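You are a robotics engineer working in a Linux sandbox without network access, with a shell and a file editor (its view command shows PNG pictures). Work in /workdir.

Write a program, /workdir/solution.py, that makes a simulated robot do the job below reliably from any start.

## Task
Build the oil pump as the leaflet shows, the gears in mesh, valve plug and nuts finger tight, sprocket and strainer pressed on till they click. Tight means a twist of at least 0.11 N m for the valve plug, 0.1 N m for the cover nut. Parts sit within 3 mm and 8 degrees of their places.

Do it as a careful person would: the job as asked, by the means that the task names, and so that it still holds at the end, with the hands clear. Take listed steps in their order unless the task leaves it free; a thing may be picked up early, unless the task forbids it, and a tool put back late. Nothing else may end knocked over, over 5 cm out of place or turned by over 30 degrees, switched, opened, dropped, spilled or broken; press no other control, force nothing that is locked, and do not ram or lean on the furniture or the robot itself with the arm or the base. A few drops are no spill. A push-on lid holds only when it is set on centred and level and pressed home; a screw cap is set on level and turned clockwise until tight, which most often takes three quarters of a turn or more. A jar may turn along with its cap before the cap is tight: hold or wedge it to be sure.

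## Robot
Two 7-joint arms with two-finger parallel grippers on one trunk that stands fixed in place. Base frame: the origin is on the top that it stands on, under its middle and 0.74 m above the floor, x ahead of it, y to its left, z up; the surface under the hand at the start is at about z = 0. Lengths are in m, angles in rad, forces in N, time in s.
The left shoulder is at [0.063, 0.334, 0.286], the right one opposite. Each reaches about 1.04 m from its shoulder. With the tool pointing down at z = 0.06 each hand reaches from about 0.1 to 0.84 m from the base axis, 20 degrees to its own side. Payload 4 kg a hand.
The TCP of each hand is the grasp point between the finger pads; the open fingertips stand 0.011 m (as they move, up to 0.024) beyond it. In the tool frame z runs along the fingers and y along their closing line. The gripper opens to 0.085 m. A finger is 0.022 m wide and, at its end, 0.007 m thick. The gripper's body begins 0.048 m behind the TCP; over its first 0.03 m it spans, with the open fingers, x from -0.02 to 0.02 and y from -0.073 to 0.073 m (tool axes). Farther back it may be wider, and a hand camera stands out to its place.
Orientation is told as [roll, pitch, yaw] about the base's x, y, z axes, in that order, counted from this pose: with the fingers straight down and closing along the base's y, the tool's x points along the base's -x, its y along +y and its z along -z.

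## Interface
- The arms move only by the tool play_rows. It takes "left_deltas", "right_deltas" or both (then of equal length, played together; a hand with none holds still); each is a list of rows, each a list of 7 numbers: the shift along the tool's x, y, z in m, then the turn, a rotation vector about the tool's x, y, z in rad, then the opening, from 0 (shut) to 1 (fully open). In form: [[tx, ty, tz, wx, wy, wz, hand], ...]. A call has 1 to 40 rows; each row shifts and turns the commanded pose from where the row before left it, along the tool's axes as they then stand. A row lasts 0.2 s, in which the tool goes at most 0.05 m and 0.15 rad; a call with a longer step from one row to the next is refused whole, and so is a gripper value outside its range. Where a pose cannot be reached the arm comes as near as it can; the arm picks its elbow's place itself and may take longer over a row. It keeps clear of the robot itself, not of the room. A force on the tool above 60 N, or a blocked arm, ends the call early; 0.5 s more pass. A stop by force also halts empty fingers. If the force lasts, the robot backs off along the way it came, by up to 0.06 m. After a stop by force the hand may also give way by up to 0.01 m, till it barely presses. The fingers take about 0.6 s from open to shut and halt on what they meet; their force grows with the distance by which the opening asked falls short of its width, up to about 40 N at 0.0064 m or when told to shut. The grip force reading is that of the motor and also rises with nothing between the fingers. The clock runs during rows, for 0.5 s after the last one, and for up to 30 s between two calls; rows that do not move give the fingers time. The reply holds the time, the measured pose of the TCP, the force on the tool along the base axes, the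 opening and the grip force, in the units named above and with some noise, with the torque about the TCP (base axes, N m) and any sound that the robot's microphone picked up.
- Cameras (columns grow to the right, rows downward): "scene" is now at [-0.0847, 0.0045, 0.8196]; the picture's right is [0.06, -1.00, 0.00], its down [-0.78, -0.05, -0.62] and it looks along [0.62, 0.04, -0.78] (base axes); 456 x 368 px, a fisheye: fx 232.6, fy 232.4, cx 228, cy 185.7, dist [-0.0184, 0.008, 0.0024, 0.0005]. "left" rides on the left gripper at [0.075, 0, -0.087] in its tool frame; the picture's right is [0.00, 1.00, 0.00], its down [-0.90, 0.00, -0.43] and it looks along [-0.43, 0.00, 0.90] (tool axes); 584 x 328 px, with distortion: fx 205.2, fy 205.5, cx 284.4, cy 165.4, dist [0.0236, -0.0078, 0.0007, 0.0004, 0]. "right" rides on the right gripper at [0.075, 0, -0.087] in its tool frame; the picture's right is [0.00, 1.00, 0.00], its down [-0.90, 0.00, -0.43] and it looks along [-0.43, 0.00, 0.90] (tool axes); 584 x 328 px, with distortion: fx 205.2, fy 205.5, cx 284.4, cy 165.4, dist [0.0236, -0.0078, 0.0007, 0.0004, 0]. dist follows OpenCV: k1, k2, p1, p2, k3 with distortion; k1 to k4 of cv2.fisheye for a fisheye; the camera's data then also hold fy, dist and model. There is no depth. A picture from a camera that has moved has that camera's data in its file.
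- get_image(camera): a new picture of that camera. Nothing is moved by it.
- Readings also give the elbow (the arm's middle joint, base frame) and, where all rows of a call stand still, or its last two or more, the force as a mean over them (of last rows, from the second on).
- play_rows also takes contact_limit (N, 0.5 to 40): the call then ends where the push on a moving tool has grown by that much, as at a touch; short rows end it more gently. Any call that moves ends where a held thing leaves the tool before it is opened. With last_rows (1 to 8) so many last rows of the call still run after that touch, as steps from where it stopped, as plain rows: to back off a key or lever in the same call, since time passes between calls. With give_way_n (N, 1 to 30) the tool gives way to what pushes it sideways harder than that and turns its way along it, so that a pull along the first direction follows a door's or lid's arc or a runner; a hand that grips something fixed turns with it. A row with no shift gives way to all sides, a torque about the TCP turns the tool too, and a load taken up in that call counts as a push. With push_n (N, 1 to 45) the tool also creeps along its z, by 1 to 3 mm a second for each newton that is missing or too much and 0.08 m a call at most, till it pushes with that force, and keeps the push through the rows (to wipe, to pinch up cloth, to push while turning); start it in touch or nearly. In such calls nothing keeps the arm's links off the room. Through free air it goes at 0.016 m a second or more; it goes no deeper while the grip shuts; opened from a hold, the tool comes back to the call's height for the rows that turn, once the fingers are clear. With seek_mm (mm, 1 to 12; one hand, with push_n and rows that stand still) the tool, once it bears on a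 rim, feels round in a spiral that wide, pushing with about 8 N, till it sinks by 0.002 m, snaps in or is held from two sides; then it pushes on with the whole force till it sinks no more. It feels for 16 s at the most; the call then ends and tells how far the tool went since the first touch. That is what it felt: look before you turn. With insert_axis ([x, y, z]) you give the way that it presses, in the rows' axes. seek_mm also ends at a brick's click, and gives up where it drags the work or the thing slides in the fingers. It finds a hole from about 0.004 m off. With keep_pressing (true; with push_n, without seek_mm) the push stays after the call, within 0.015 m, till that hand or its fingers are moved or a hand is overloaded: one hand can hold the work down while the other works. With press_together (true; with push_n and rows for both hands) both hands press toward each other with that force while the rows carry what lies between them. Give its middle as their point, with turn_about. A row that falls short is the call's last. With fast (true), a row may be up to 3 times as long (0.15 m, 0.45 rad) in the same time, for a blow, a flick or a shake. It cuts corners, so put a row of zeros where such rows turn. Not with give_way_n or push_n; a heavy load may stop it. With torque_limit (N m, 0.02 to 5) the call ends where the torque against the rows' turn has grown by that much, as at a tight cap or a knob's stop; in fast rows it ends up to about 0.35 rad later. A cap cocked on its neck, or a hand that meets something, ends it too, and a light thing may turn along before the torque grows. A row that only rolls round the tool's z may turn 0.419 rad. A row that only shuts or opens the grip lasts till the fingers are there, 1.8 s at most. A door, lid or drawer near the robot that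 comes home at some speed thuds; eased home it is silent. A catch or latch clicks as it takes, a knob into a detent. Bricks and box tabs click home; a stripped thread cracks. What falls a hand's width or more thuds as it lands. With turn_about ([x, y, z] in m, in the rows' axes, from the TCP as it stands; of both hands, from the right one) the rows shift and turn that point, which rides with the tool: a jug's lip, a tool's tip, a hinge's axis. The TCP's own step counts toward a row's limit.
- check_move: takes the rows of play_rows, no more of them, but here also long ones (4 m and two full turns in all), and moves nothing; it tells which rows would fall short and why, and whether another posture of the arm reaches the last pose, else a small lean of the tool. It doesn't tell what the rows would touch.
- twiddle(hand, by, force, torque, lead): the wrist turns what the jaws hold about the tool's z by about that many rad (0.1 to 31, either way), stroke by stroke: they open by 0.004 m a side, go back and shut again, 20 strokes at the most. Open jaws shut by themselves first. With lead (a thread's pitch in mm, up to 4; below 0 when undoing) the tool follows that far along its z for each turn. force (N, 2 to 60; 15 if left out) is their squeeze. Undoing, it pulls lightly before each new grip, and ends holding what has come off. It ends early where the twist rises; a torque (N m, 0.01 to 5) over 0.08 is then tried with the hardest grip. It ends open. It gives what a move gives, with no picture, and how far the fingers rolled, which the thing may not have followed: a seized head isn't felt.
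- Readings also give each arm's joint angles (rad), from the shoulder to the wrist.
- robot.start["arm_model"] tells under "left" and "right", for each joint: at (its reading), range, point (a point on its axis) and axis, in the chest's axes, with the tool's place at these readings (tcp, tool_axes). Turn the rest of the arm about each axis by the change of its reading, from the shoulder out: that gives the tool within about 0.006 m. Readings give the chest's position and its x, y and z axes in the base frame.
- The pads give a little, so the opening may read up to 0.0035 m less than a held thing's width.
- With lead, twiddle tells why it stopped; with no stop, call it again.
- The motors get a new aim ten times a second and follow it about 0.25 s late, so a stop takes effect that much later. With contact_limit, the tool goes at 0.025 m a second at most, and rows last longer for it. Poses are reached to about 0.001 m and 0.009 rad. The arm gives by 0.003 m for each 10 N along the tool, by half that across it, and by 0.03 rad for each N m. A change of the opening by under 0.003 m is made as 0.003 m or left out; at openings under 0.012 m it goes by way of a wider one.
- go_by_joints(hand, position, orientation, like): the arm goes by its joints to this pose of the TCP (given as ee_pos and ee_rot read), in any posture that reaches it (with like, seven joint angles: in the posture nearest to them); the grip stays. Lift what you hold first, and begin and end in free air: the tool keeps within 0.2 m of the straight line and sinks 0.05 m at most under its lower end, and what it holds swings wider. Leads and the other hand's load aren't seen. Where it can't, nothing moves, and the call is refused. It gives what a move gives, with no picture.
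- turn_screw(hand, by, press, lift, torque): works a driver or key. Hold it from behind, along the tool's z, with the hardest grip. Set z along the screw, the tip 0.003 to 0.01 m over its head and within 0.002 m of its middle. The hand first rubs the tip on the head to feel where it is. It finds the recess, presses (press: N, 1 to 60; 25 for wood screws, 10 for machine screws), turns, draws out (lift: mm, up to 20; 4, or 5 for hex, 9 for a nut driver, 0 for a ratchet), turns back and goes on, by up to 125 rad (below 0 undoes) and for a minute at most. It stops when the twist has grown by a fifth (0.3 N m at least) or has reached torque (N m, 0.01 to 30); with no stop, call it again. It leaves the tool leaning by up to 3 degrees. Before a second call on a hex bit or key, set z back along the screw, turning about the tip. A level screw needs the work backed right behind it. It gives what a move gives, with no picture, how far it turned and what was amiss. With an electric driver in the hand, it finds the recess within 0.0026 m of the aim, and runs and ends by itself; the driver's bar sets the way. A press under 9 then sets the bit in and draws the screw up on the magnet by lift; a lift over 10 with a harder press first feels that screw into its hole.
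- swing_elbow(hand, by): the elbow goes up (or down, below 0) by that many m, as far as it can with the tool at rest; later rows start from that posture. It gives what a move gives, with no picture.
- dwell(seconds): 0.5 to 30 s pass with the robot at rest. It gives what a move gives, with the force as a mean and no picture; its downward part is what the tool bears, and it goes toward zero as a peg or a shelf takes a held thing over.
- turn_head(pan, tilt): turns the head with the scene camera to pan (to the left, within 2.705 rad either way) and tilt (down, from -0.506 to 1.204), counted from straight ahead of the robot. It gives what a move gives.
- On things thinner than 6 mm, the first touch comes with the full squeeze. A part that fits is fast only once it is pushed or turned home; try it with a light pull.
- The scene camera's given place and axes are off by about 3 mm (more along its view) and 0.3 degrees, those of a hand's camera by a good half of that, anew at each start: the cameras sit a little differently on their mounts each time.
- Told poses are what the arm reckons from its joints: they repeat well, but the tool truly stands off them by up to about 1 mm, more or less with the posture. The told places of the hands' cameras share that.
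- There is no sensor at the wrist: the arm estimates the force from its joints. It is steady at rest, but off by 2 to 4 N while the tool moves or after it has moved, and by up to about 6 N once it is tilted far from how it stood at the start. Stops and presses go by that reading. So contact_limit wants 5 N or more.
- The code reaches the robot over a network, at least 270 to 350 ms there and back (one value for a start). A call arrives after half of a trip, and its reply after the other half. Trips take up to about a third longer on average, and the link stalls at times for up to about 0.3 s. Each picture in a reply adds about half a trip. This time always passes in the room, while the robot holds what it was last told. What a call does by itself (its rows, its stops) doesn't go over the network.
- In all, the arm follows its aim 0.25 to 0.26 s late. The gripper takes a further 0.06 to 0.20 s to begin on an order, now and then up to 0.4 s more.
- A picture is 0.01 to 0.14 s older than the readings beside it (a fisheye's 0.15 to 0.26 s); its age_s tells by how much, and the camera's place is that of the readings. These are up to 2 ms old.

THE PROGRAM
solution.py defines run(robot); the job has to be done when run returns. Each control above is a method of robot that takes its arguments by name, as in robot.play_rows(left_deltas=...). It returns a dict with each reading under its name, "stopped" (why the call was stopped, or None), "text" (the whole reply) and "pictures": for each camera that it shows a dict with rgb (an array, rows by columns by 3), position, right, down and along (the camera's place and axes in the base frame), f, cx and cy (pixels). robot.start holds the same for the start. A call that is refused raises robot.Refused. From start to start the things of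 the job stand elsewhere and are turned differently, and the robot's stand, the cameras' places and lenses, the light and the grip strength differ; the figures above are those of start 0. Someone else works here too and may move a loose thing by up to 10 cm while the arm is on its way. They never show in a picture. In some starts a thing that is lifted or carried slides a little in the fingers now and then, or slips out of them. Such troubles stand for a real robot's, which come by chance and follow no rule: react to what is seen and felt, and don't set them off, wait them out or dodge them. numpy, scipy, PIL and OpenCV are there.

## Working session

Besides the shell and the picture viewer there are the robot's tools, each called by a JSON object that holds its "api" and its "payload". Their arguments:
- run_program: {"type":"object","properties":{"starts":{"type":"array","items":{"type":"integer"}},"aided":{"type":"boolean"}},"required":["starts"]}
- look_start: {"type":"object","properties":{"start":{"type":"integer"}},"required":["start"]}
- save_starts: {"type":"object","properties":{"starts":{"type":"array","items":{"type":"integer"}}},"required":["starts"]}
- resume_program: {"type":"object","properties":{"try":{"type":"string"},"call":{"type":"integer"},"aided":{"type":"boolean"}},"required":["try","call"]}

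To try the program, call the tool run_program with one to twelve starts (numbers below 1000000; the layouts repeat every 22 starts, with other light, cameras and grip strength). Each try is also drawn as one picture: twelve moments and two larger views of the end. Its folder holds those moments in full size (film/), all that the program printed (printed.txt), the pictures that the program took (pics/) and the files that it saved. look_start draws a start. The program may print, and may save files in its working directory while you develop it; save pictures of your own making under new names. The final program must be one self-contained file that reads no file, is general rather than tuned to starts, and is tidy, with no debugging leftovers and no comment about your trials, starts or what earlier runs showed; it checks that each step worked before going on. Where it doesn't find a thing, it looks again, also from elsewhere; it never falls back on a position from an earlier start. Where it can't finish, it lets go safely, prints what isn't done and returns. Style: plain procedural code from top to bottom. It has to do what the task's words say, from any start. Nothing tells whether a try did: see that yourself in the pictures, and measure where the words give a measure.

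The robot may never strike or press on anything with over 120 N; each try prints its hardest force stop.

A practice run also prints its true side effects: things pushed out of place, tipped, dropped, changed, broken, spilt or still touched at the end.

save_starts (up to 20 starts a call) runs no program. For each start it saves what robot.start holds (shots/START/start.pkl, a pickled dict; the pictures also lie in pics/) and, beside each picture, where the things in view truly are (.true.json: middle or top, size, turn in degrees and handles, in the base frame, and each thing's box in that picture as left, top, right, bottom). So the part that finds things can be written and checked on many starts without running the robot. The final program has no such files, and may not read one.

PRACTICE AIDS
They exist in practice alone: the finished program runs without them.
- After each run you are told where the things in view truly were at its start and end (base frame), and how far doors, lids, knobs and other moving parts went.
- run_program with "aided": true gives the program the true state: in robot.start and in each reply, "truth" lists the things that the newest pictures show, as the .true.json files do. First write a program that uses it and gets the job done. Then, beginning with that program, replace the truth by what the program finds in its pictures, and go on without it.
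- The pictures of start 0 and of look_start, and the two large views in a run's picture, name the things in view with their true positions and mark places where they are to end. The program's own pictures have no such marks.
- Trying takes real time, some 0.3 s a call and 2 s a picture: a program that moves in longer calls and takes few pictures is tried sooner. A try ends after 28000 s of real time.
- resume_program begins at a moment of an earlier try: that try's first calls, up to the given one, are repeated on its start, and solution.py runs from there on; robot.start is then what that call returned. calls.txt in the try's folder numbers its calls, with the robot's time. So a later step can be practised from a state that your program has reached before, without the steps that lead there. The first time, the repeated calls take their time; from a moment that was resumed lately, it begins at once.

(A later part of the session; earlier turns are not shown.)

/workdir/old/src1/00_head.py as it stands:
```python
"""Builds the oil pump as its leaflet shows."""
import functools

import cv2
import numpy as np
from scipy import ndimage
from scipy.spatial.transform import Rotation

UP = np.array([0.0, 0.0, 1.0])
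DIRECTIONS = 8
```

{"api": "run_program", "payload": {"starts": [1,15,2,6], "aided": true}}

```text
start 1: the program ran to its end; ended at 2137 s after 704 calls; force stops 0; side effects: none; picture: runs/021_start1/film.png
truly, at the start (base frame, m): idler spindle middle [0.332, 0.274, 0.023], turned 4.0 degrees; drive gear middle [0.405, 0.302, 0.037], turned 11.0 degrees; relief spring middle [0.267, -0.058, 0.012], turned -153.0 degrees; red gasket middle [0.309, 0.414, 0.017], turned -74.0 degrees; pump cover middle [0.34, 0.186, 0.016], turned 97.0 degrees; valve plug middle [0.438, 0.0, 0.011], turned -95.0 degrees; cover nut middle [0.41, 0.117, 0.005], turned 162.0 degrees; cover nut middle [0.271, -0.12, 0.005], turned -16.0 degrees; drive sprocket middle [0.106, 0.033, 0.01], turned 35.0 degrees; pickup strainer middle [0.445, 0.504, 0.016], turned -128.0 degrees; cover rest middle [0.329, -0.027, 0.008], turned -90.0 degrees; leaflet middle [0.573, 0.153, 0.133], turned -93.0 degrees; valve block middle [0.195, -0.083, 0.012], turned -90.0 degrees; gasket rest middle [0.309, 0.414, 0.008], turned -74.0 degrees; gear block middle [0.207, 0.453, 0.008], turned -90.0 degrees
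truly, at the end (base frame, m): red gasket middle [0.237, 0.187, 0.053], turned 90.0 degrees; pump cover middle [0.237, 0.187, 0.064], turned -90.0 degrees; valve plug middle [0.237, 0.106, 0.069], turned -120.0 degrees; cover nut middle [0.208, 0.15, 0.068], turned -68.0 degrees; cover nut middle [0.208, 0.226, 0.068], turned 51.0 degrees; cover nut middle [0.266, 0.226, 0.068], turned -128.0 degrees; cover nut middle [0.266, 0.15, 0.068], turned -142.0 degrees; drive sprocket middle [0.237, 0.203, 0.084], turned 8.0 degrees; pickup strainer middle [0.237, 0.28, 0.057], turned -148.0 degrees
clock 2137 cpu 99 calls 704 placed 14 setbacks 3

start 15: the program ran to its end; ended at 2326 s after 1265 calls; force stops 0; side effects: none; picture: runs/021_start15/film.png
truly, at the start (base frame, m): idler spindle middle [0.302, -0.025, 0.023], turned -56.0 degrees; idler gear middle [0.176, 0.06, 0.022], turned -7.0 degrees; drive gear middle [0.344, 0.255, 0.037], turned 51.0 degrees; relief piston middle [0.267, -0.105, 0.012], turned 161.0 degrees; red gasket middle [0.291, 0.132, 0.017], turned -92.0 degrees; pump cover middle [0.351, -0.111, 0.011], turned -86.0 degrees; cover nut middle [0.245, -0.154, 0.015], turned -40.0 degrees; cover nut middle [0.255, -0.467, 0.005], turned 93.0 degrees; drive sprocket middle [0.301, -0.254, 0.018], turned 128.0 degrees; pickup strainer middle [0.001, 0.142, 0.016], turned 150.0 degrees; leaflet middle [0.518, -0.076, 0.133], turned -88.0 degrees; cover rest middle [0.336, -0.242, 0.008], turned -64.0 degrees; valve block middle [0.162, -0.327, 0.012], turned -90.0 degrees; gasket rest middle [0.291, 0.132, 0.008], turned -92.0 degrees
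truly, at the end (base frame, m): idler spindle middle [0.187, -0.077, 0.039], turned -94.0 degrees; idler gear middle [0.188, -0.077, 0.04], turned -14.0 degrees; drive gear middle [0.188, -0.046, 0.054], turned 34.0 degrees; relief spring middle [0.187, -0.144, 0.045], turned -128.0 degrees; red gasket middle [0.291, 0.132, 0.017], turned -92.0 degrees; pump cover middle [0.351, -0.111, 0.011], turned -86.0 degrees; valve plug middle [-0.001, -0.395, 0.011], turned 11.0 degrees; cover nut middle [0.245, -0.154, 0.015], turned -40.0 degrees; cover nut middle [0.163, -0.12, 0.015], turned -94.0 degrees; drive sprocket middle [0.301, -0.254, 0.018], turned 128.0 degrees; pickup strainer middle [0.001, 0.142, 0.016], turned 150.0 degrees
clock 2326 cpu 167 calls 1265 placed 4 setbacks 10 Stopped: it went wrong too often. Not done: spring, plug, gasket, cover, nut, nut, nut, nut, sprocket, strainer.

start 2: the program ran to its end; ended at 1015 s after 509 calls; force stops 0; side effects: none; picture: runs/021_start2/film.png
truly, at the start (base frame, m): idler spindle middle [0.352, 0.145, 0.023], turned -55.0 degrees; idler gear middle [0.299, 0.29, 0.018], turned 138.0 degrees; drive gear middle [0.276, 0.578, 0.037], turned 117.0 degrees; red gasket middle [0.303, 0.331, 0.025], turned -89.0 degrees; pump cover middle [0.321, -0.179, 0.02], turned -45.0 degrees; drive sprocket middle [0.25, -0.058, 0.016], turned 84.0 degrees; pickup strainer middle [0.006, 0.428, 0.016], turned -126.0 degrees; leaflet middle [0.492, 0.13, 0.133], turned -93.0 degrees; cover rest middle [0.292, -0.09, 0.008], turned -122.0 degrees; gasket rest middle [0.3, 0.348, 0.008], turned -86.0 degrees; valve block middle [0.162, -0.127, 0.012], turned -90.0 degrees
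truly, at the end (base frame, m): idler gear middle [0.186, 0.123, 0.04], turned -165.0 degrees; drive gear middle [0.187, 0.154, 0.054], turned 64.0 degrees; red gasket middle [0.302, 0.329, 0.017], turned -88.0 degrees; pump cover middle [0.321, -0.179, 0.02], turned -45.0 degrees; valve plug middle [0.335, -0.314, 0.011], turned 2.0 degrees; drive sprocket middle [0.25, -0.058, 0.016], turned 84.0 degrees; pickup strainer middle [0.006, 0.428, 0.016], turned -126.0 degrees
clock 1015 cpu 98 calls 509 placed 5 setbacks 3 Stopped: the plug can't be brought into a grip that reaches the pump. Not done: plug, gasket, cover, nut, nut, nut, nut, sprocket, strainer.

start 6: the program ran to its end; ended at 1427 s after 669 calls; force stops 0; side effects: none; picture: runs/021_start6/film.png
truly, at the start (base frame, m): idler gear middle [0.364, -0.034, 0.017], turned -13.0 degrees; drive gear middle [0.247, -0.018, 0.037], turned -125.0 degrees; relief spring middle [0.397, -0.263, 0.012], turned 68.0 degrees; red gasket middle [0.37, 0.076, 0.017], turned -94.0 degrees; pump cover middle [0.412, -0.492, 0.011], turned -63.0 degrees; cover nut middle [0.337, -0.123, 0.015], turned 82.0 degrees; cover nut middle [0.455, -0.362, 0.005], turned -19.0 degrees; cover nut middle [0.319, -0.439, 0.008], turned 88.0 degrees; pickup strainer middle [0.176, 0.217, 0.016], turned 168.0 degrees; leaflet middle [0.606, -0.141, 0.133], turned -93.0 degrees; cover rest middle [0.379, -0.377, 0.008], turned -90.0 degrees; valve block middle [0.272, -0.437, 0.012], turned -91.0 degrees; gasket rest middle [0.37, 0.076, 0.008], turned -94.0 degrees
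truly, at the end (base frame, m): idler spindle middle [0.287, -0.178, 0.039], turned -54.0 degrees; idler gear middle [0.287, -0.178, 0.04], turned -61.0 degrees; drive gear middle [0.287, -0.147, 0.054], turned -120.0 degrees; red gasket middle [0.288, -0.162, 0.053], turned -90.0 degrees; pump cover middle [0.287, -0.162, 0.064], turned -90.0 degrees; valve plug middle [0.287, -0.244, 0.069], turned -90.0 degrees; pickup strainer middle [0.176, 0.217, 0.016], turned 168.0 degrees
clock 1427 cpu 89 calls 669 placed 9 setbacks 10 Stopped: it went wrong too often. Not done: nut, nut, nut, sprocket, strainer.
```

```bash
cd /workdir && python3 dev/sum.py 021 | cut -c1-1500
```

```text
021_start1 2137.3s spin:h1.2 | idle:h-0.1 | driv:h-0.1 | pist:down,{the fingers didn't close on the piston as planned@181},{the piston isn't where it was@191},down,slid@212,v0.71,h0.0 | spri:slid@271,v0.68,h0.0 | plug:h0.3 | gask:h-0.5 | cove:h-0.8 | nut:h0.2 | nut:h0.5 | nut:down,slid@508,SLID@508[-0.9 -0.3 -1.7]t0/8,{the nut has slid in the fingers@508},down,SLID@510[-0.7 0.3 -1.5]t0/8,h0.2 | nut:down,slid@579,SLID@579[-0.6 0.4 0.3]t0/5,h0.2 | spro:snap,h1.4 | stra:!!683 REFUSED go_by_joints it found no way there; nothing moved,slid@687,feel,snap,h1.2
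021_start15 2325.5s spin:h-1.6 | idle:h-0.1 | driv:h0.4 | pist:v0.79,h0.0 | v0.08,hNone,{the spring didn't stay in its place@198},hunt@198,!!322 REFUSED go_by_joints it found no way there; nothing moved,{the left arm was stopped on its way@323},hunt@323,!!441 REFUSED go_by_joints it found no way there; nothing moved,{the left arm was stopped on its way@442},hunt@442,!!558 REFUSED go_by_joints it found no way there; nothing moved,{the left arm was stopped on its way@559},hunt@559,!!675 REFUSED go_by_joints it found no way there; nothing moved,{the left arm was stopped on its way@676},hunt@676,!!793 REFUSED go_by_joints it found no way there; nothing moved,{the left arm was stopped on its way@794},hunt@794,!!909 REFUSED go_by_joints it found no way there; nothing moved,{the left arm was stopped on its way@910},hunt@910,!!1026 REFUSED go_by_joints it found no way there; nothing moved,{the left arm was stopped on its way@1027},hunt@1027,!!1144 REFUSED go_by_joints it found no way there; nothing moved,{the left arm was stopped on its way@1145},hunt@1145,!!1263 REFUSED go_by_joints it found no way there; nothing moved,{the left arm was stopped on its way@1264} Stopped: it went wrong too often. Not done: spring, plug, gasket
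021_start2 1014.7s spin:h-1.2 | idle:h0.6 | driv:h0.1 | pist:{the fingers didn't close on the piston as planned@157},{the piston isn't where it was@167},v0.76,h0.0 | spri:slid@220,SLID@220[-0.9 -1.9 7.3]t0/25,v0.88,h0.0 | down,feel,feel,hNone,{the plug didn't stay in its place@301},down,down,down,down,down,down,SLID@474[ 0.7 1.4 -0.5]t100/94,down,SLID@477[ 0.7 1.1 -0.7]t100/95,SLID@499[ 0.2 0.4 -1.1]t100/94,down,SLID@502[ 1. 0.5 -0.9]t100/94 Stopped: the plug can't be brought into a grip that reaches the 
021_start6 1427.2s spin:h-0.4 | idle:h0.6 | driv:h0.9 | pist:v0.58,h0.0 | spri:v0.29,h0.0 | plug:h1.0 | gask:h0.6 | cove:h-0.6 | nut:h0.3 | down,slid@390,{the nut has slid in the fingers@390},down,slid@420,{the nut has slid in the fingers@420},down,slid@450,{the nut has slid in the fingers@450},down,slid@480,{the nut has slid in the fingers@480},down,slid@510,{the nut has slid in the fingers@510},down,slid@540,{the nut has slid in the fingers@540},down,slid@570,{the nut has slid in the fingers@570},down,slid@600,{the nut has slid in the fingers@600},down,slid@630,{the nut has slid in the fingers@630},down,slid@660,{the nut has slid in the fingers@660} Stopped: it went wrong too often. Not done: nut, nut, nut, sproc | down
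```

```bash
cd /workdir && for s in 1 15 2 6; do grep -h -A1 -E "< (note_grip|has_slid)" runs/021_start$s/log.txt | grep -v "^--" | paste - - | sed -E 's/^ *([0-9]+) +[0-9.]+ +< (note|has)_[a-z]+ ([a-z]+).*= ([A-Za-z0-9.]+).*shown \([^)]*\) (\[[^]]*\]) +(true-est)?(.*)/\1 \2 \3 \4 \5 \7/; s/  */ /g' | paste - - | head -24 | sed "s/^/$s: /"; done | cut -c1-200
```

```text
1: 57 note spindle 0.5186 [] [-0.5 1. 1.3] tilt 0/0	62 has spindle False [0.4833 0.5296 0.0004 0.0037] [-1.2 0.5 0.7] tilt 0/0
1: 92 note idler 0.2056 [] [-0.1 0.6 0.5] tilt 0/0	97 has idler False [0.3036 0.3392 0.0003 0.0118] [-0.7 0.6 0.9] tilt 0/0
1: 121 note drive 0.3009 [] [ 0. -0.2 0.2] tilt 0/0	126 has drive False [0.2721 0.2702 0.0001 0.0021] [ 0.3 -0.4 0.8] tilt 0/0
1: 155 note piston 0.2936 [] [-1. -0.5 0.6] tilt 90/92	158 has piston False [0.3501 0.5451 0.0001 0.0384] [-0.1 -0.5 0.2] tilt 90/92
1: 209 note piston 0.1774 [] [ 0.5 -0.5 0.6] tilt 90/93	212 has piston True [0.2476 0.4189 0.0014 0.1182] [ 0.9 0.4 -0.4] tilt 90/86
1: 237 note piston 0.4098 [] [-0.5 1.4 0.5] tilt 0/0	242 has piston False [0.3661 0.401 0.0007 0.0413] [-0.3 0.7 1. ] tilt 0/0
1: 266 note spring 0.2222 [] [-0.4 0.1 0.8] tilt 0/0	271 has spring True [0.1731 0.3327 0.0008 0.0778] [0.1 0.3 0.1] tilt 0/4
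1: 293 note plug 0.4276 [] [-1.3 0.4 0.9] tilt 0/0	298 has plug False [0.4804 0.5114 0.0001 0.0486] [-1.1 0.3 -0.1] tilt 0/0
1: 332 note gasket 0.5004 [] [0.8 0.1 0.2] tilt 0/0	337 has gasket False [0.3996 0.3922 0. 0.0001] [ 0.6 -1. -0. ] tilt 0/0
1: 366 note cover 0.4018 [] [-1.1 0.1 0.7] tilt 7/6	370 has cover False [0.4716 0.48 0. 0.0039] [-1.2 0. 0.5] tilt 0/0
1: 399 note nut 0.3751 [] [-0.8 1.1 0.2] tilt 0/0	404 has nut False [0.2333 0.4085 0.001 0.005 ] [-0.8 0.7 -0.5] tilt 0/0
1: 440 note nut 0.3673 [] [-0.3 0.1 0.1] tilt 0/0	445 has nut False [0.4174 0.4504 0. 0.035 ] [-1.1 1. 0.4] tilt 0/0
1: 477 note nut 0.3795 [] [-1.1 -0.2 0.3] tilt 0/0	480 has nut False [0.3674 0.4584 0.0003 0.1952] [-1.1 -0.1 0.9] tilt 0/0
1: 503 note nut 0.2184 [] [-1. 0.6 0.7] tilt 0/0	508 has nut True [0.1497 0.2647 0.0019 0.1401] [-0.9 -0.3 -1.7] tilt 0/8
1: 510 has nut False [0.2677 0.3165 0.0008 0.0593] [-0.7 0.3 -1.5] tilt 0/8	533 note nut 0.4030 [] [0. 0.5 0.1] tilt 0/0
1: 538 has nut False [0.4558 0.4578 0. 0.008 ] [-0.1 0.3 0.6] tilt 0/0	576 note nut 0.3189 [] [-0.4 0. 0.3] tilt 0/0
1: 579 has nut True [0.355 0.4729 0.0002 0.0909] [-0.6 0.4 0.3] tilt 0/5	603 note nut 0.3528 [] [-0.8 0.3 0.3] tilt 0/0
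1: 608 has nut False [0.3108 0.3483 0.0008 0.0766] [-1.3 0.5 -0.1] tilt 0/0	644 note sprocket 0.2587 [] [-0.7 -0.2 1. ] tilt 0/0
1: 648 has sprocket False [0.2734 0.2696 0.0002 0.0197] [-0.2 0. 0.2] tilt 0/0	680 note strainer 0.6021 [] [ 1.5 -0.1 0.1] tilt 71/72
1: 687 has strainer True [0.3371 0.4588 0.0001 0.0793] [-1.1 2.1 0.1] tilt 1/5	
15: 56 note spindle 0.5628 [] [1. 0.1 1.5] tilt 0/0	61 has spindle False [0.4617 0.5677 0.0002 0.015 ] [ 0.3 -0.1 0.7] tilt 0/0
15: 88 note idler 0.3998 [] [-0.2 -0.5 1.1] tilt 0/0	93 has idler False [0.44 0.4662 0.0003 0.0211] [0.2 0.3 1.3] tilt 0/0
15: 117 note drive 0.3392 [] [0. 0.3 0.6] tilt 0/0	122 has drive False [0.3767 0.3603 0.0002 0.002 ] [-0.2 0.6 0.9] tilt 0/0
15: 151 note piston 0.2950 [] [-0.3 0.6 0.9] tilt 0/0	156 has piston False [0.2345 0.3259 0.0006 0.0277] [ 0. -0.2 1. ] tilt 0/0
15: 180 note spring 0.2814 [] [ 0. -0.4 1. ] tilt 0/0	185 has spring False [0.3011 0.3056 0.0001 0.0031] [-0.2 -0.1 0.8] tilt 0/0
2: 63 note spindle 0.3979 [] [1. 0.3 1.4] tilt 1/0	68 has spindle False [0.3166 0.4278 0.0006 0.0228] [0.4 1.3 0.7] tilt 1/0
2: 94 note idler 0.3223 [] [-0.8 1.1 -0.1] tilt 24/23	99 has idler False [0.3568 0.3935 0.0003 0.0049] [-0.3 0.1 -0.3] tilt 1/0
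2: 125 note drive 0.3368 [] [-0.6 0.5 0.7] tilt 1/0	130 has drive False [0.3292 0.3292 0.0002 0.0025] [0.4 1.3 0.5] tilt 0/0
2: 187 note piston 0.2162 [] [0. 0.6 1. ] tilt 1/0	192 has piston False [0.2594 0.3355 0.0004 0.1409] [ 0.9 -0.3 0.9] tilt 1/0
2: 215 note spring 0.3580 [] [0.3 0.2 1.6] tilt 0/0	220 has spring True [0.1052 0.2436 0.006 0.4347] [-0.9 -1.9 7.3] tilt 0/25
2: 245 note plug 0.3302 [] [-0.2 0.4 0.7] tilt 0/0	248 has plug False [0.3575 0.3675 0.0004 0.1209] [-0.2 0.2 0.7] tilt 0/0
2: 273 note plug 0.5124 [] [0.7 0.2 1. ] tilt 0/0	278 has plug False [0.331 0.335 0. 0.0228] [-0.1 0.9 0.2] tilt 1/0
2: 320 note plug 0.2503 [] [-0.2 0. -0.1] tilt 100/97	323 has plug False [0.3453 0.4398 0.0012 0.1037] [-0.1 0.3 0. ] tilt 100/97
2: 349 note plug 0.4271 [] [1. 0.9 0. ] tilt 100/97	352 has plug False [0.4559 0.4502 0. 0.0035] [ 1.6 0.4 -0.1] tilt 100/97
2: 374 note plug 0.4110 [] [ 1.4 0.4 -0.5] tilt 100/97	377 has plug False [0.445 0.4439 0.0001 0.0093] [ 1.1 0.5 -0.4] tilt 100/97
2: 399 note plug 0.3897 [] [ 0.7 1.2 -0.5] tilt 100/97	402 has plug False [0.4284 0.4096 0.0002 0.004 ] [ 1.4 0.1 -0.4] tilt 100/97
2: 424 note plug 0.3508 [] [ 1. 0.4 -0.8] tilt 99/96	427 has plug False [0.4282 0.434 0.0003 0.0194] [ 0.9 0.8 -0.3] tilt 99/96
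2: 449 note plug 0.3257 [] [ 1. 0.5 -0.8] tilt 99/96	452 has plug False [0.4235 0.4185 0.0004 0.0026] [ 0.6 0.3 -0.3] tilt 99/96
2: 474 note plug 0.2410 [] [ 0.7 1.4 -0.5] tilt 100/94	477 has plug False [0.323 0.3918 0.0005 0.0302] [ 0.7 1.1 -0.7] tilt 100/95
2: 499 note plug 0.2634 [] [ 0.2 0.4 -1.1] tilt 100/94	502 has plug False [0.3745 0.4111 0.0003 0.0245] [ 1. 0.5 -0.9] tilt 100/94
6: 59 note spindle 0.4450 [] [0.1 0.3 1.5] tilt 1/0	64 has spindle False [0.24 0.3103 0.0005 0.0033] [1. 0.2 1. ] tilt 1/0
6: 90 note idler 0.3792 [] [-0.1 1.2 -0.3] tilt 20/19	95 has idler False [0.4154 0.4896 0.0002 0.0388] [ 0.5 1.4 -0.5] tilt 1/0
6: 119 note drive 0.4099 [] [-0.2 0.9 0.5] tilt 0/0	124 has drive False [0.3739 0.3678 0. 0.0065] [0.2 1.2 0.9] tilt 0/0
6: 155 note piston 0.3298 [] [-0.1 0.2 0.8] tilt 0/0	160 has piston False [0.3214 0.2698 0.0006 0.0397] [-0.3 0.1 0.7] tilt 0/0
6: 187 note spring 0.1984 [] [1. 1. 0.8] tilt 0/0	192 has spring False [0.1794 0.24 0.0006 0.0872] [0.5 0.8 0.8] tilt 1/0
6: 220 note plug 0.5036 [] [ 1.4 -0.3 0.6] tilt 0/0	225 has plug False [0.3995 0.4426 0.0003 0.0732] [1.8 0.5 0.6] tilt 0/0
6: 254 note gasket 0.4738 [] [0.5 1.2 0.2] tilt 0/0	259 has gasket False [0.4244 0.4416 0.0005 0.0124] [0.7 0.7 0.5] tilt 0/0
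6: 287 note cover 0.3983 [] [-0.4 0.2 0.6] tilt 0/0	291 has cover False [0.3192 0.3661 0.0003 0.0076] [0.1 0.7 0.4] tilt 0/0
6: 320 note nut 0.2152 [] [-0.5 0.5 0.5] tilt 0/0	325 has nut False [0.2355 0.2883 0.0004 0.0773] [-0.8 -0.3 -0. ] tilt 0/0
6: 359 note nut 0.2154 [] [-0.3 0.3 1.1] tilt 0/0	362 has nut False [0.4746 0.5572 0.0004 0.0021] [ 0. -0.4 0.9] tilt 0/0
6: 385 note nut 0.3902 [] [0. 0.8 0.4] tilt 0/0	390 has nut True [0.1875 0.3337 0.0008 0.0714] [-0.3 -0.3 1. ] tilt 0/4
6: 392 has nut False [0.4174 0.4227 0. 0.007 ] [-0.4 -0.8 1.6] tilt 0/4	415 note nut 0.3929 [] [-0. 0.3 0.2] tilt 0/0
6: 420 has nut True [0.1879 0.378 0.0007 0.0738] [0. 0.1 1.4] tilt 0/4	422 has nut False [0.4552 0.472 0.0001 0.0008] [0. 0. 1.] tilt 0/4
6: 445 note nut 0.3779 [] [0.3 0.6 0.3] tilt 0/0	450 has nut True [0.2225 0.3883 0.0008 0.0671] [-0.1 0.3 0.6] tilt 0/4
6: 452 has nut False [0.4311 0.4595 0. 0.0175] [0.3 0.5 1.4] tilt 0/4	475 note nut 0.4307 [] [-0.5 0.1 0.5] tilt 0/0
6: 480 has nut True [0.2502 0.4142 0.0008 0.0706] [ 0.4 -0.5 0.9] tilt 0/4	482 has nut False [0.4458 0.4609 0.0001 0.0124] [ 0.2 -0.1 0.8] tilt 0/4
6: 505 note nut 0.4071 [] [0.3 0.4 0.3] tilt 0/0	510 has nut True [0.1706 0.3124 0.0007 0.066 ] [-0. -0.4 1.4] tilt 0/4
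6: 512 has nut False [0.4262 0.4365 0. 0.0108] [-0.1 -0.3 1.1] tilt 0/4	535 note nut 0.4083 [] [0.2 0.3 0.2] tilt 0/0
6: 540 has nut True [0.1916 0.3388 0.0006 0.0693] [ 0.1 -0.2 0.8] tilt 0/4	542 has nut False [0.4273 0.4411 0. 0.0089] [-0.3 -0.4 0.4] tilt 0/4
6: 565 note nut 0.3919 [] [-0.6 0.6 0.1] tilt 0/0	570 has nut True [0.2148 0.3458 0.0007 0.0717] [0.1 0.3 0.7] tilt 0/4
6: 572 has nut False [0.3879 0.4004 0. 0.0054] [-0.1 0.4 0.9] tilt 0/4	595 note nut 0.4013 [] [0.1 0.6 0.2] tilt 0/0
6: 600 has nut True [0.2283 0.3956 0.0008 0.0642] [ 0.2 -0.1 0.6] tilt 0/3	602 has nut False [0.4402 0.4509 0. 0.0137] [-0.2 -0.2 1.2] tilt 0/3
6: 625 note nut 0.4019 [] [0.3 0.7 0.1] tilt 0/0	630 has nut True [0.2064 0.3701 0.0008 0.0691] [-0.1 -0.2 1.1] tilt 0/4
6: 632 has nut False [0.4485 0.4609 0.0001 0.0073] [ 0.1 -0.4 0.4] tilt 0/4	655 note nut 0.4116 [] [-0.8 0.4 0. ] tilt 0/0
```

```bash
cd /workdir; ls; wc -l src/*; cat src/00_head.py src/25_arm.py
```

```text
dev
old
pics
runs
shots
solution.py
src
start0
   91 src/00_head.py
   74 src/10_shapes.py
  112 src/20_models.py
   56 src/25_arm.py
  193 src/30_vision.py
  230 src/35_find.py
  220 src/40_motion.py
  129 src/45_look.py
  186 src/50_grasp.py
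  411 src/60_build.py
 1702 total
"""Builds the oil pump as its leaflet shows.

Every thing on the bench has a simple solid model that is fitted to the edges and colours in the hand cameras'
pictures. Poses are 4 x 4 matrices in the base frame, lengths are in m unless a table says mm.
"""
import functools
import itertools

import cv2
import numpy as np
from scipy import ndimage
from scipy.spatial import cKDTree
from scipy.spatial.transform import Rotation

HANDS = ('left', 'right')
UP = np.array([0.0, 0.0, 1.0])
bot = {}
bench = {}
things = []


class Setback(Exception):
    """A step went wrong, and can be tried again."""


class Stuck(Exception):
    """The job can't be taken further."""


def of_kind(*kinds):
    return [thing for thing in things if thing['kind'] in kinds]


def others_than(*left_out):
    return [thing for thing in things if not any(thing is out for out in left_out) and thing['pose'] is not None]


def middle_of(thing):
    return spot(thing['pose'], model_of(thing['kind'])['middle'])


# ---------------------------------------------------------------- poses

def unit(v):
    return v / np.maximum(np.linalg.norm(v, axis=-1, keepdims=True), 1e-12)


def turned(vector):
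    vector = np.asarray(vector, float)
    pose = np.tile(np.eye(4), vector.shape[:-1] + (1, 1))
    pose[..., :3, :3] = Rotation.from_rotvec(vector.reshape(-1, 3)).as_matrix().reshape(vector.shape + (3,))
    return pose


def about_y(angle):
    return turned(np.multiply.outer(angle, [0, 1, 0]))


def about_z(angle):
    return turned(np.multiply.outer(angle, UP))


def every(degrees, first=0):
    return np.radians(np.arange(first, 360, degrees))


def shift(vector):
    vector = np.asarray(vector, float)
    pose = np.tile(np.eye(4), vector.shape[:-1] + (1, 1))
    pose[..., :3, 3] = vector
    return pose


def inverse(pose):
    return np.linalg.inv(pose)


def carry(pose, points):
    return points @ pose[..., :3, :3].swapaxes(-1, -2) + pose[..., None, :3, 3]


def spot(pose, point):
    return pose[..., :3, :3] @ np.asarray(point, float) + pose[..., :3, 3]


def turn_of(pose):
    return Rotation.from_matrix(pose[..., :3, :3]).as_rotvec()


def tilt_of(pose):
    return np.arccos(np.clip(pose[..., 2, 2], -1, 1))


# ---------------------------------------------------------------- the arms and grippers

SHOULDERS = {'left': np.array([0.06, 0.33, 0.286]), 'right': np.array([0.06, -0.33, 0.286])}
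SIDES = {'left': 1, 'right': -1}
UPPER_ARM, FOREARM, WRIST = 0.4208, 0.3144, 0.3095
FULL_GAP = 0.085
DOWNWARD = about_y(np.pi)
CAMERA = shift([0.075, 0, -0.087]) @ about_y(-0.4452) @ about_z(np.pi / 2)


def fingertip(gap):
    """How far the fingertips stand beyond the TCP at this opening."""
    return np.sqrt(0.0567 ** 2 - (0.0372 - (FULL_GAP - gap) / 2) ** 2) - 0.0318


def gripper_boxes(narrow, wide):
    """Low and high corners of boxes that hold one half of the gripper as it opens from narrow to wide."""
    inner, outer, far, near = narrow / 2, wide / 2, fingertip(narrow), fingertip(wide)
    return np.array([[[-0.011, inner, near - 0.038], [0.011, outer + 0.007, far]],
                     [[-0.009, inner, near - 0.042], [0.009, outer + 0.0135, far - 0.006]],
                     [[-0.014, inner + 0.002, near - 0.056], [0.014, outer + 0.034, far - 0.041]],
                     [[-0.020, inner + 0.002, -0.060], [0.020, outer / 2 + 0.056, far - 0.054]],
                     [[-0.020, -0.010, -0.097], [0.020, outer / 4 + 0.067, -0.048]],
                     [[-0.058, -0.010, -0.180], [0.099, 0.024, -0.083]],
                     [[-0.042, -0.010, -0.360], [0.042, 0.044, -0.083]]])


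def box_corners(boxes):
    picks = np.indices((2, 2, 2)).reshape(3, -1).T
    return boxes[:, picks, [0, 1, 2]]


def joints_for(hand, tools):
    """Joint angles, elbow up, for these tool poses, and how far each posture is from its nearest limit (rad)."""
    side = SIDES[hand]
    wrist = spot(tools, [0, 0, -WRIST]) - SHOULDERS[hand]
    heading, distance = np.arctan2(wrist[..., 1], wrist[..., 0]), np.linalg.norm(wrist, axis=-1)
    bend = np.arccos(np.clip((distance ** 2 - UPPER_ARM ** 2 - FOREARM ** 2) / (2 * UPPER_ARM * FOREARM), -1, 1))
    lean = np.arccos(wrist[..., 2] / distance) - np.arctan2(FOREARM * np.sin(bend), UPPER_ARM + FOREARM * np.cos(bend))
    rest = inverse(about_z(heading) @ about_y(lean + bend)) @ tools @ about_z(np.pi)
    k = np.where(rest[..., 0, 2] >= 0, 1, -1)
    angles = np.stack([-side * heading, lean, 0 * lean, bend, side * np.arctan2(k * rest[..., 1, 2], k * rest[..., 0, 2]),
                       k * tilt_of(rest), side * np.arctan2(k * rest[..., 2, 1], -k * rest[..., 2, 0])], -1)
    spare = np.minimum(np.array([2.9, 2.1, 1, 2.5, 3, 2.0, 3.0]) - np.abs(angles), 1).min(-1)
    return angles, np.minimum(spare, bend - 0.25)


def arm_at(hand, angles):
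    """Elbow, wrist and tool pose at these joint angles."""
    side, q = SIDES[hand], np.moveaxis(np.asarray(angles, float), -1, 0)
    elbow = shift(SHOULDERS[hand]) @ about_z(-side * q[0]) @ about_y(q[1]) @ shift(UPPER_ARM * UP)
    wrist = elbow @ about_z(side * q[2]) @ about_y(q[3]) @ shift(FOREARM * UP)
    tool = wrist @ about_z(side * q[4]) @ about_y(q[5]) @ about_z(side * q[6] + np.pi) @ shift(WRIST * UP)
    return elbow[..., :3, 3], wrist[..., :3, 3], tool
```

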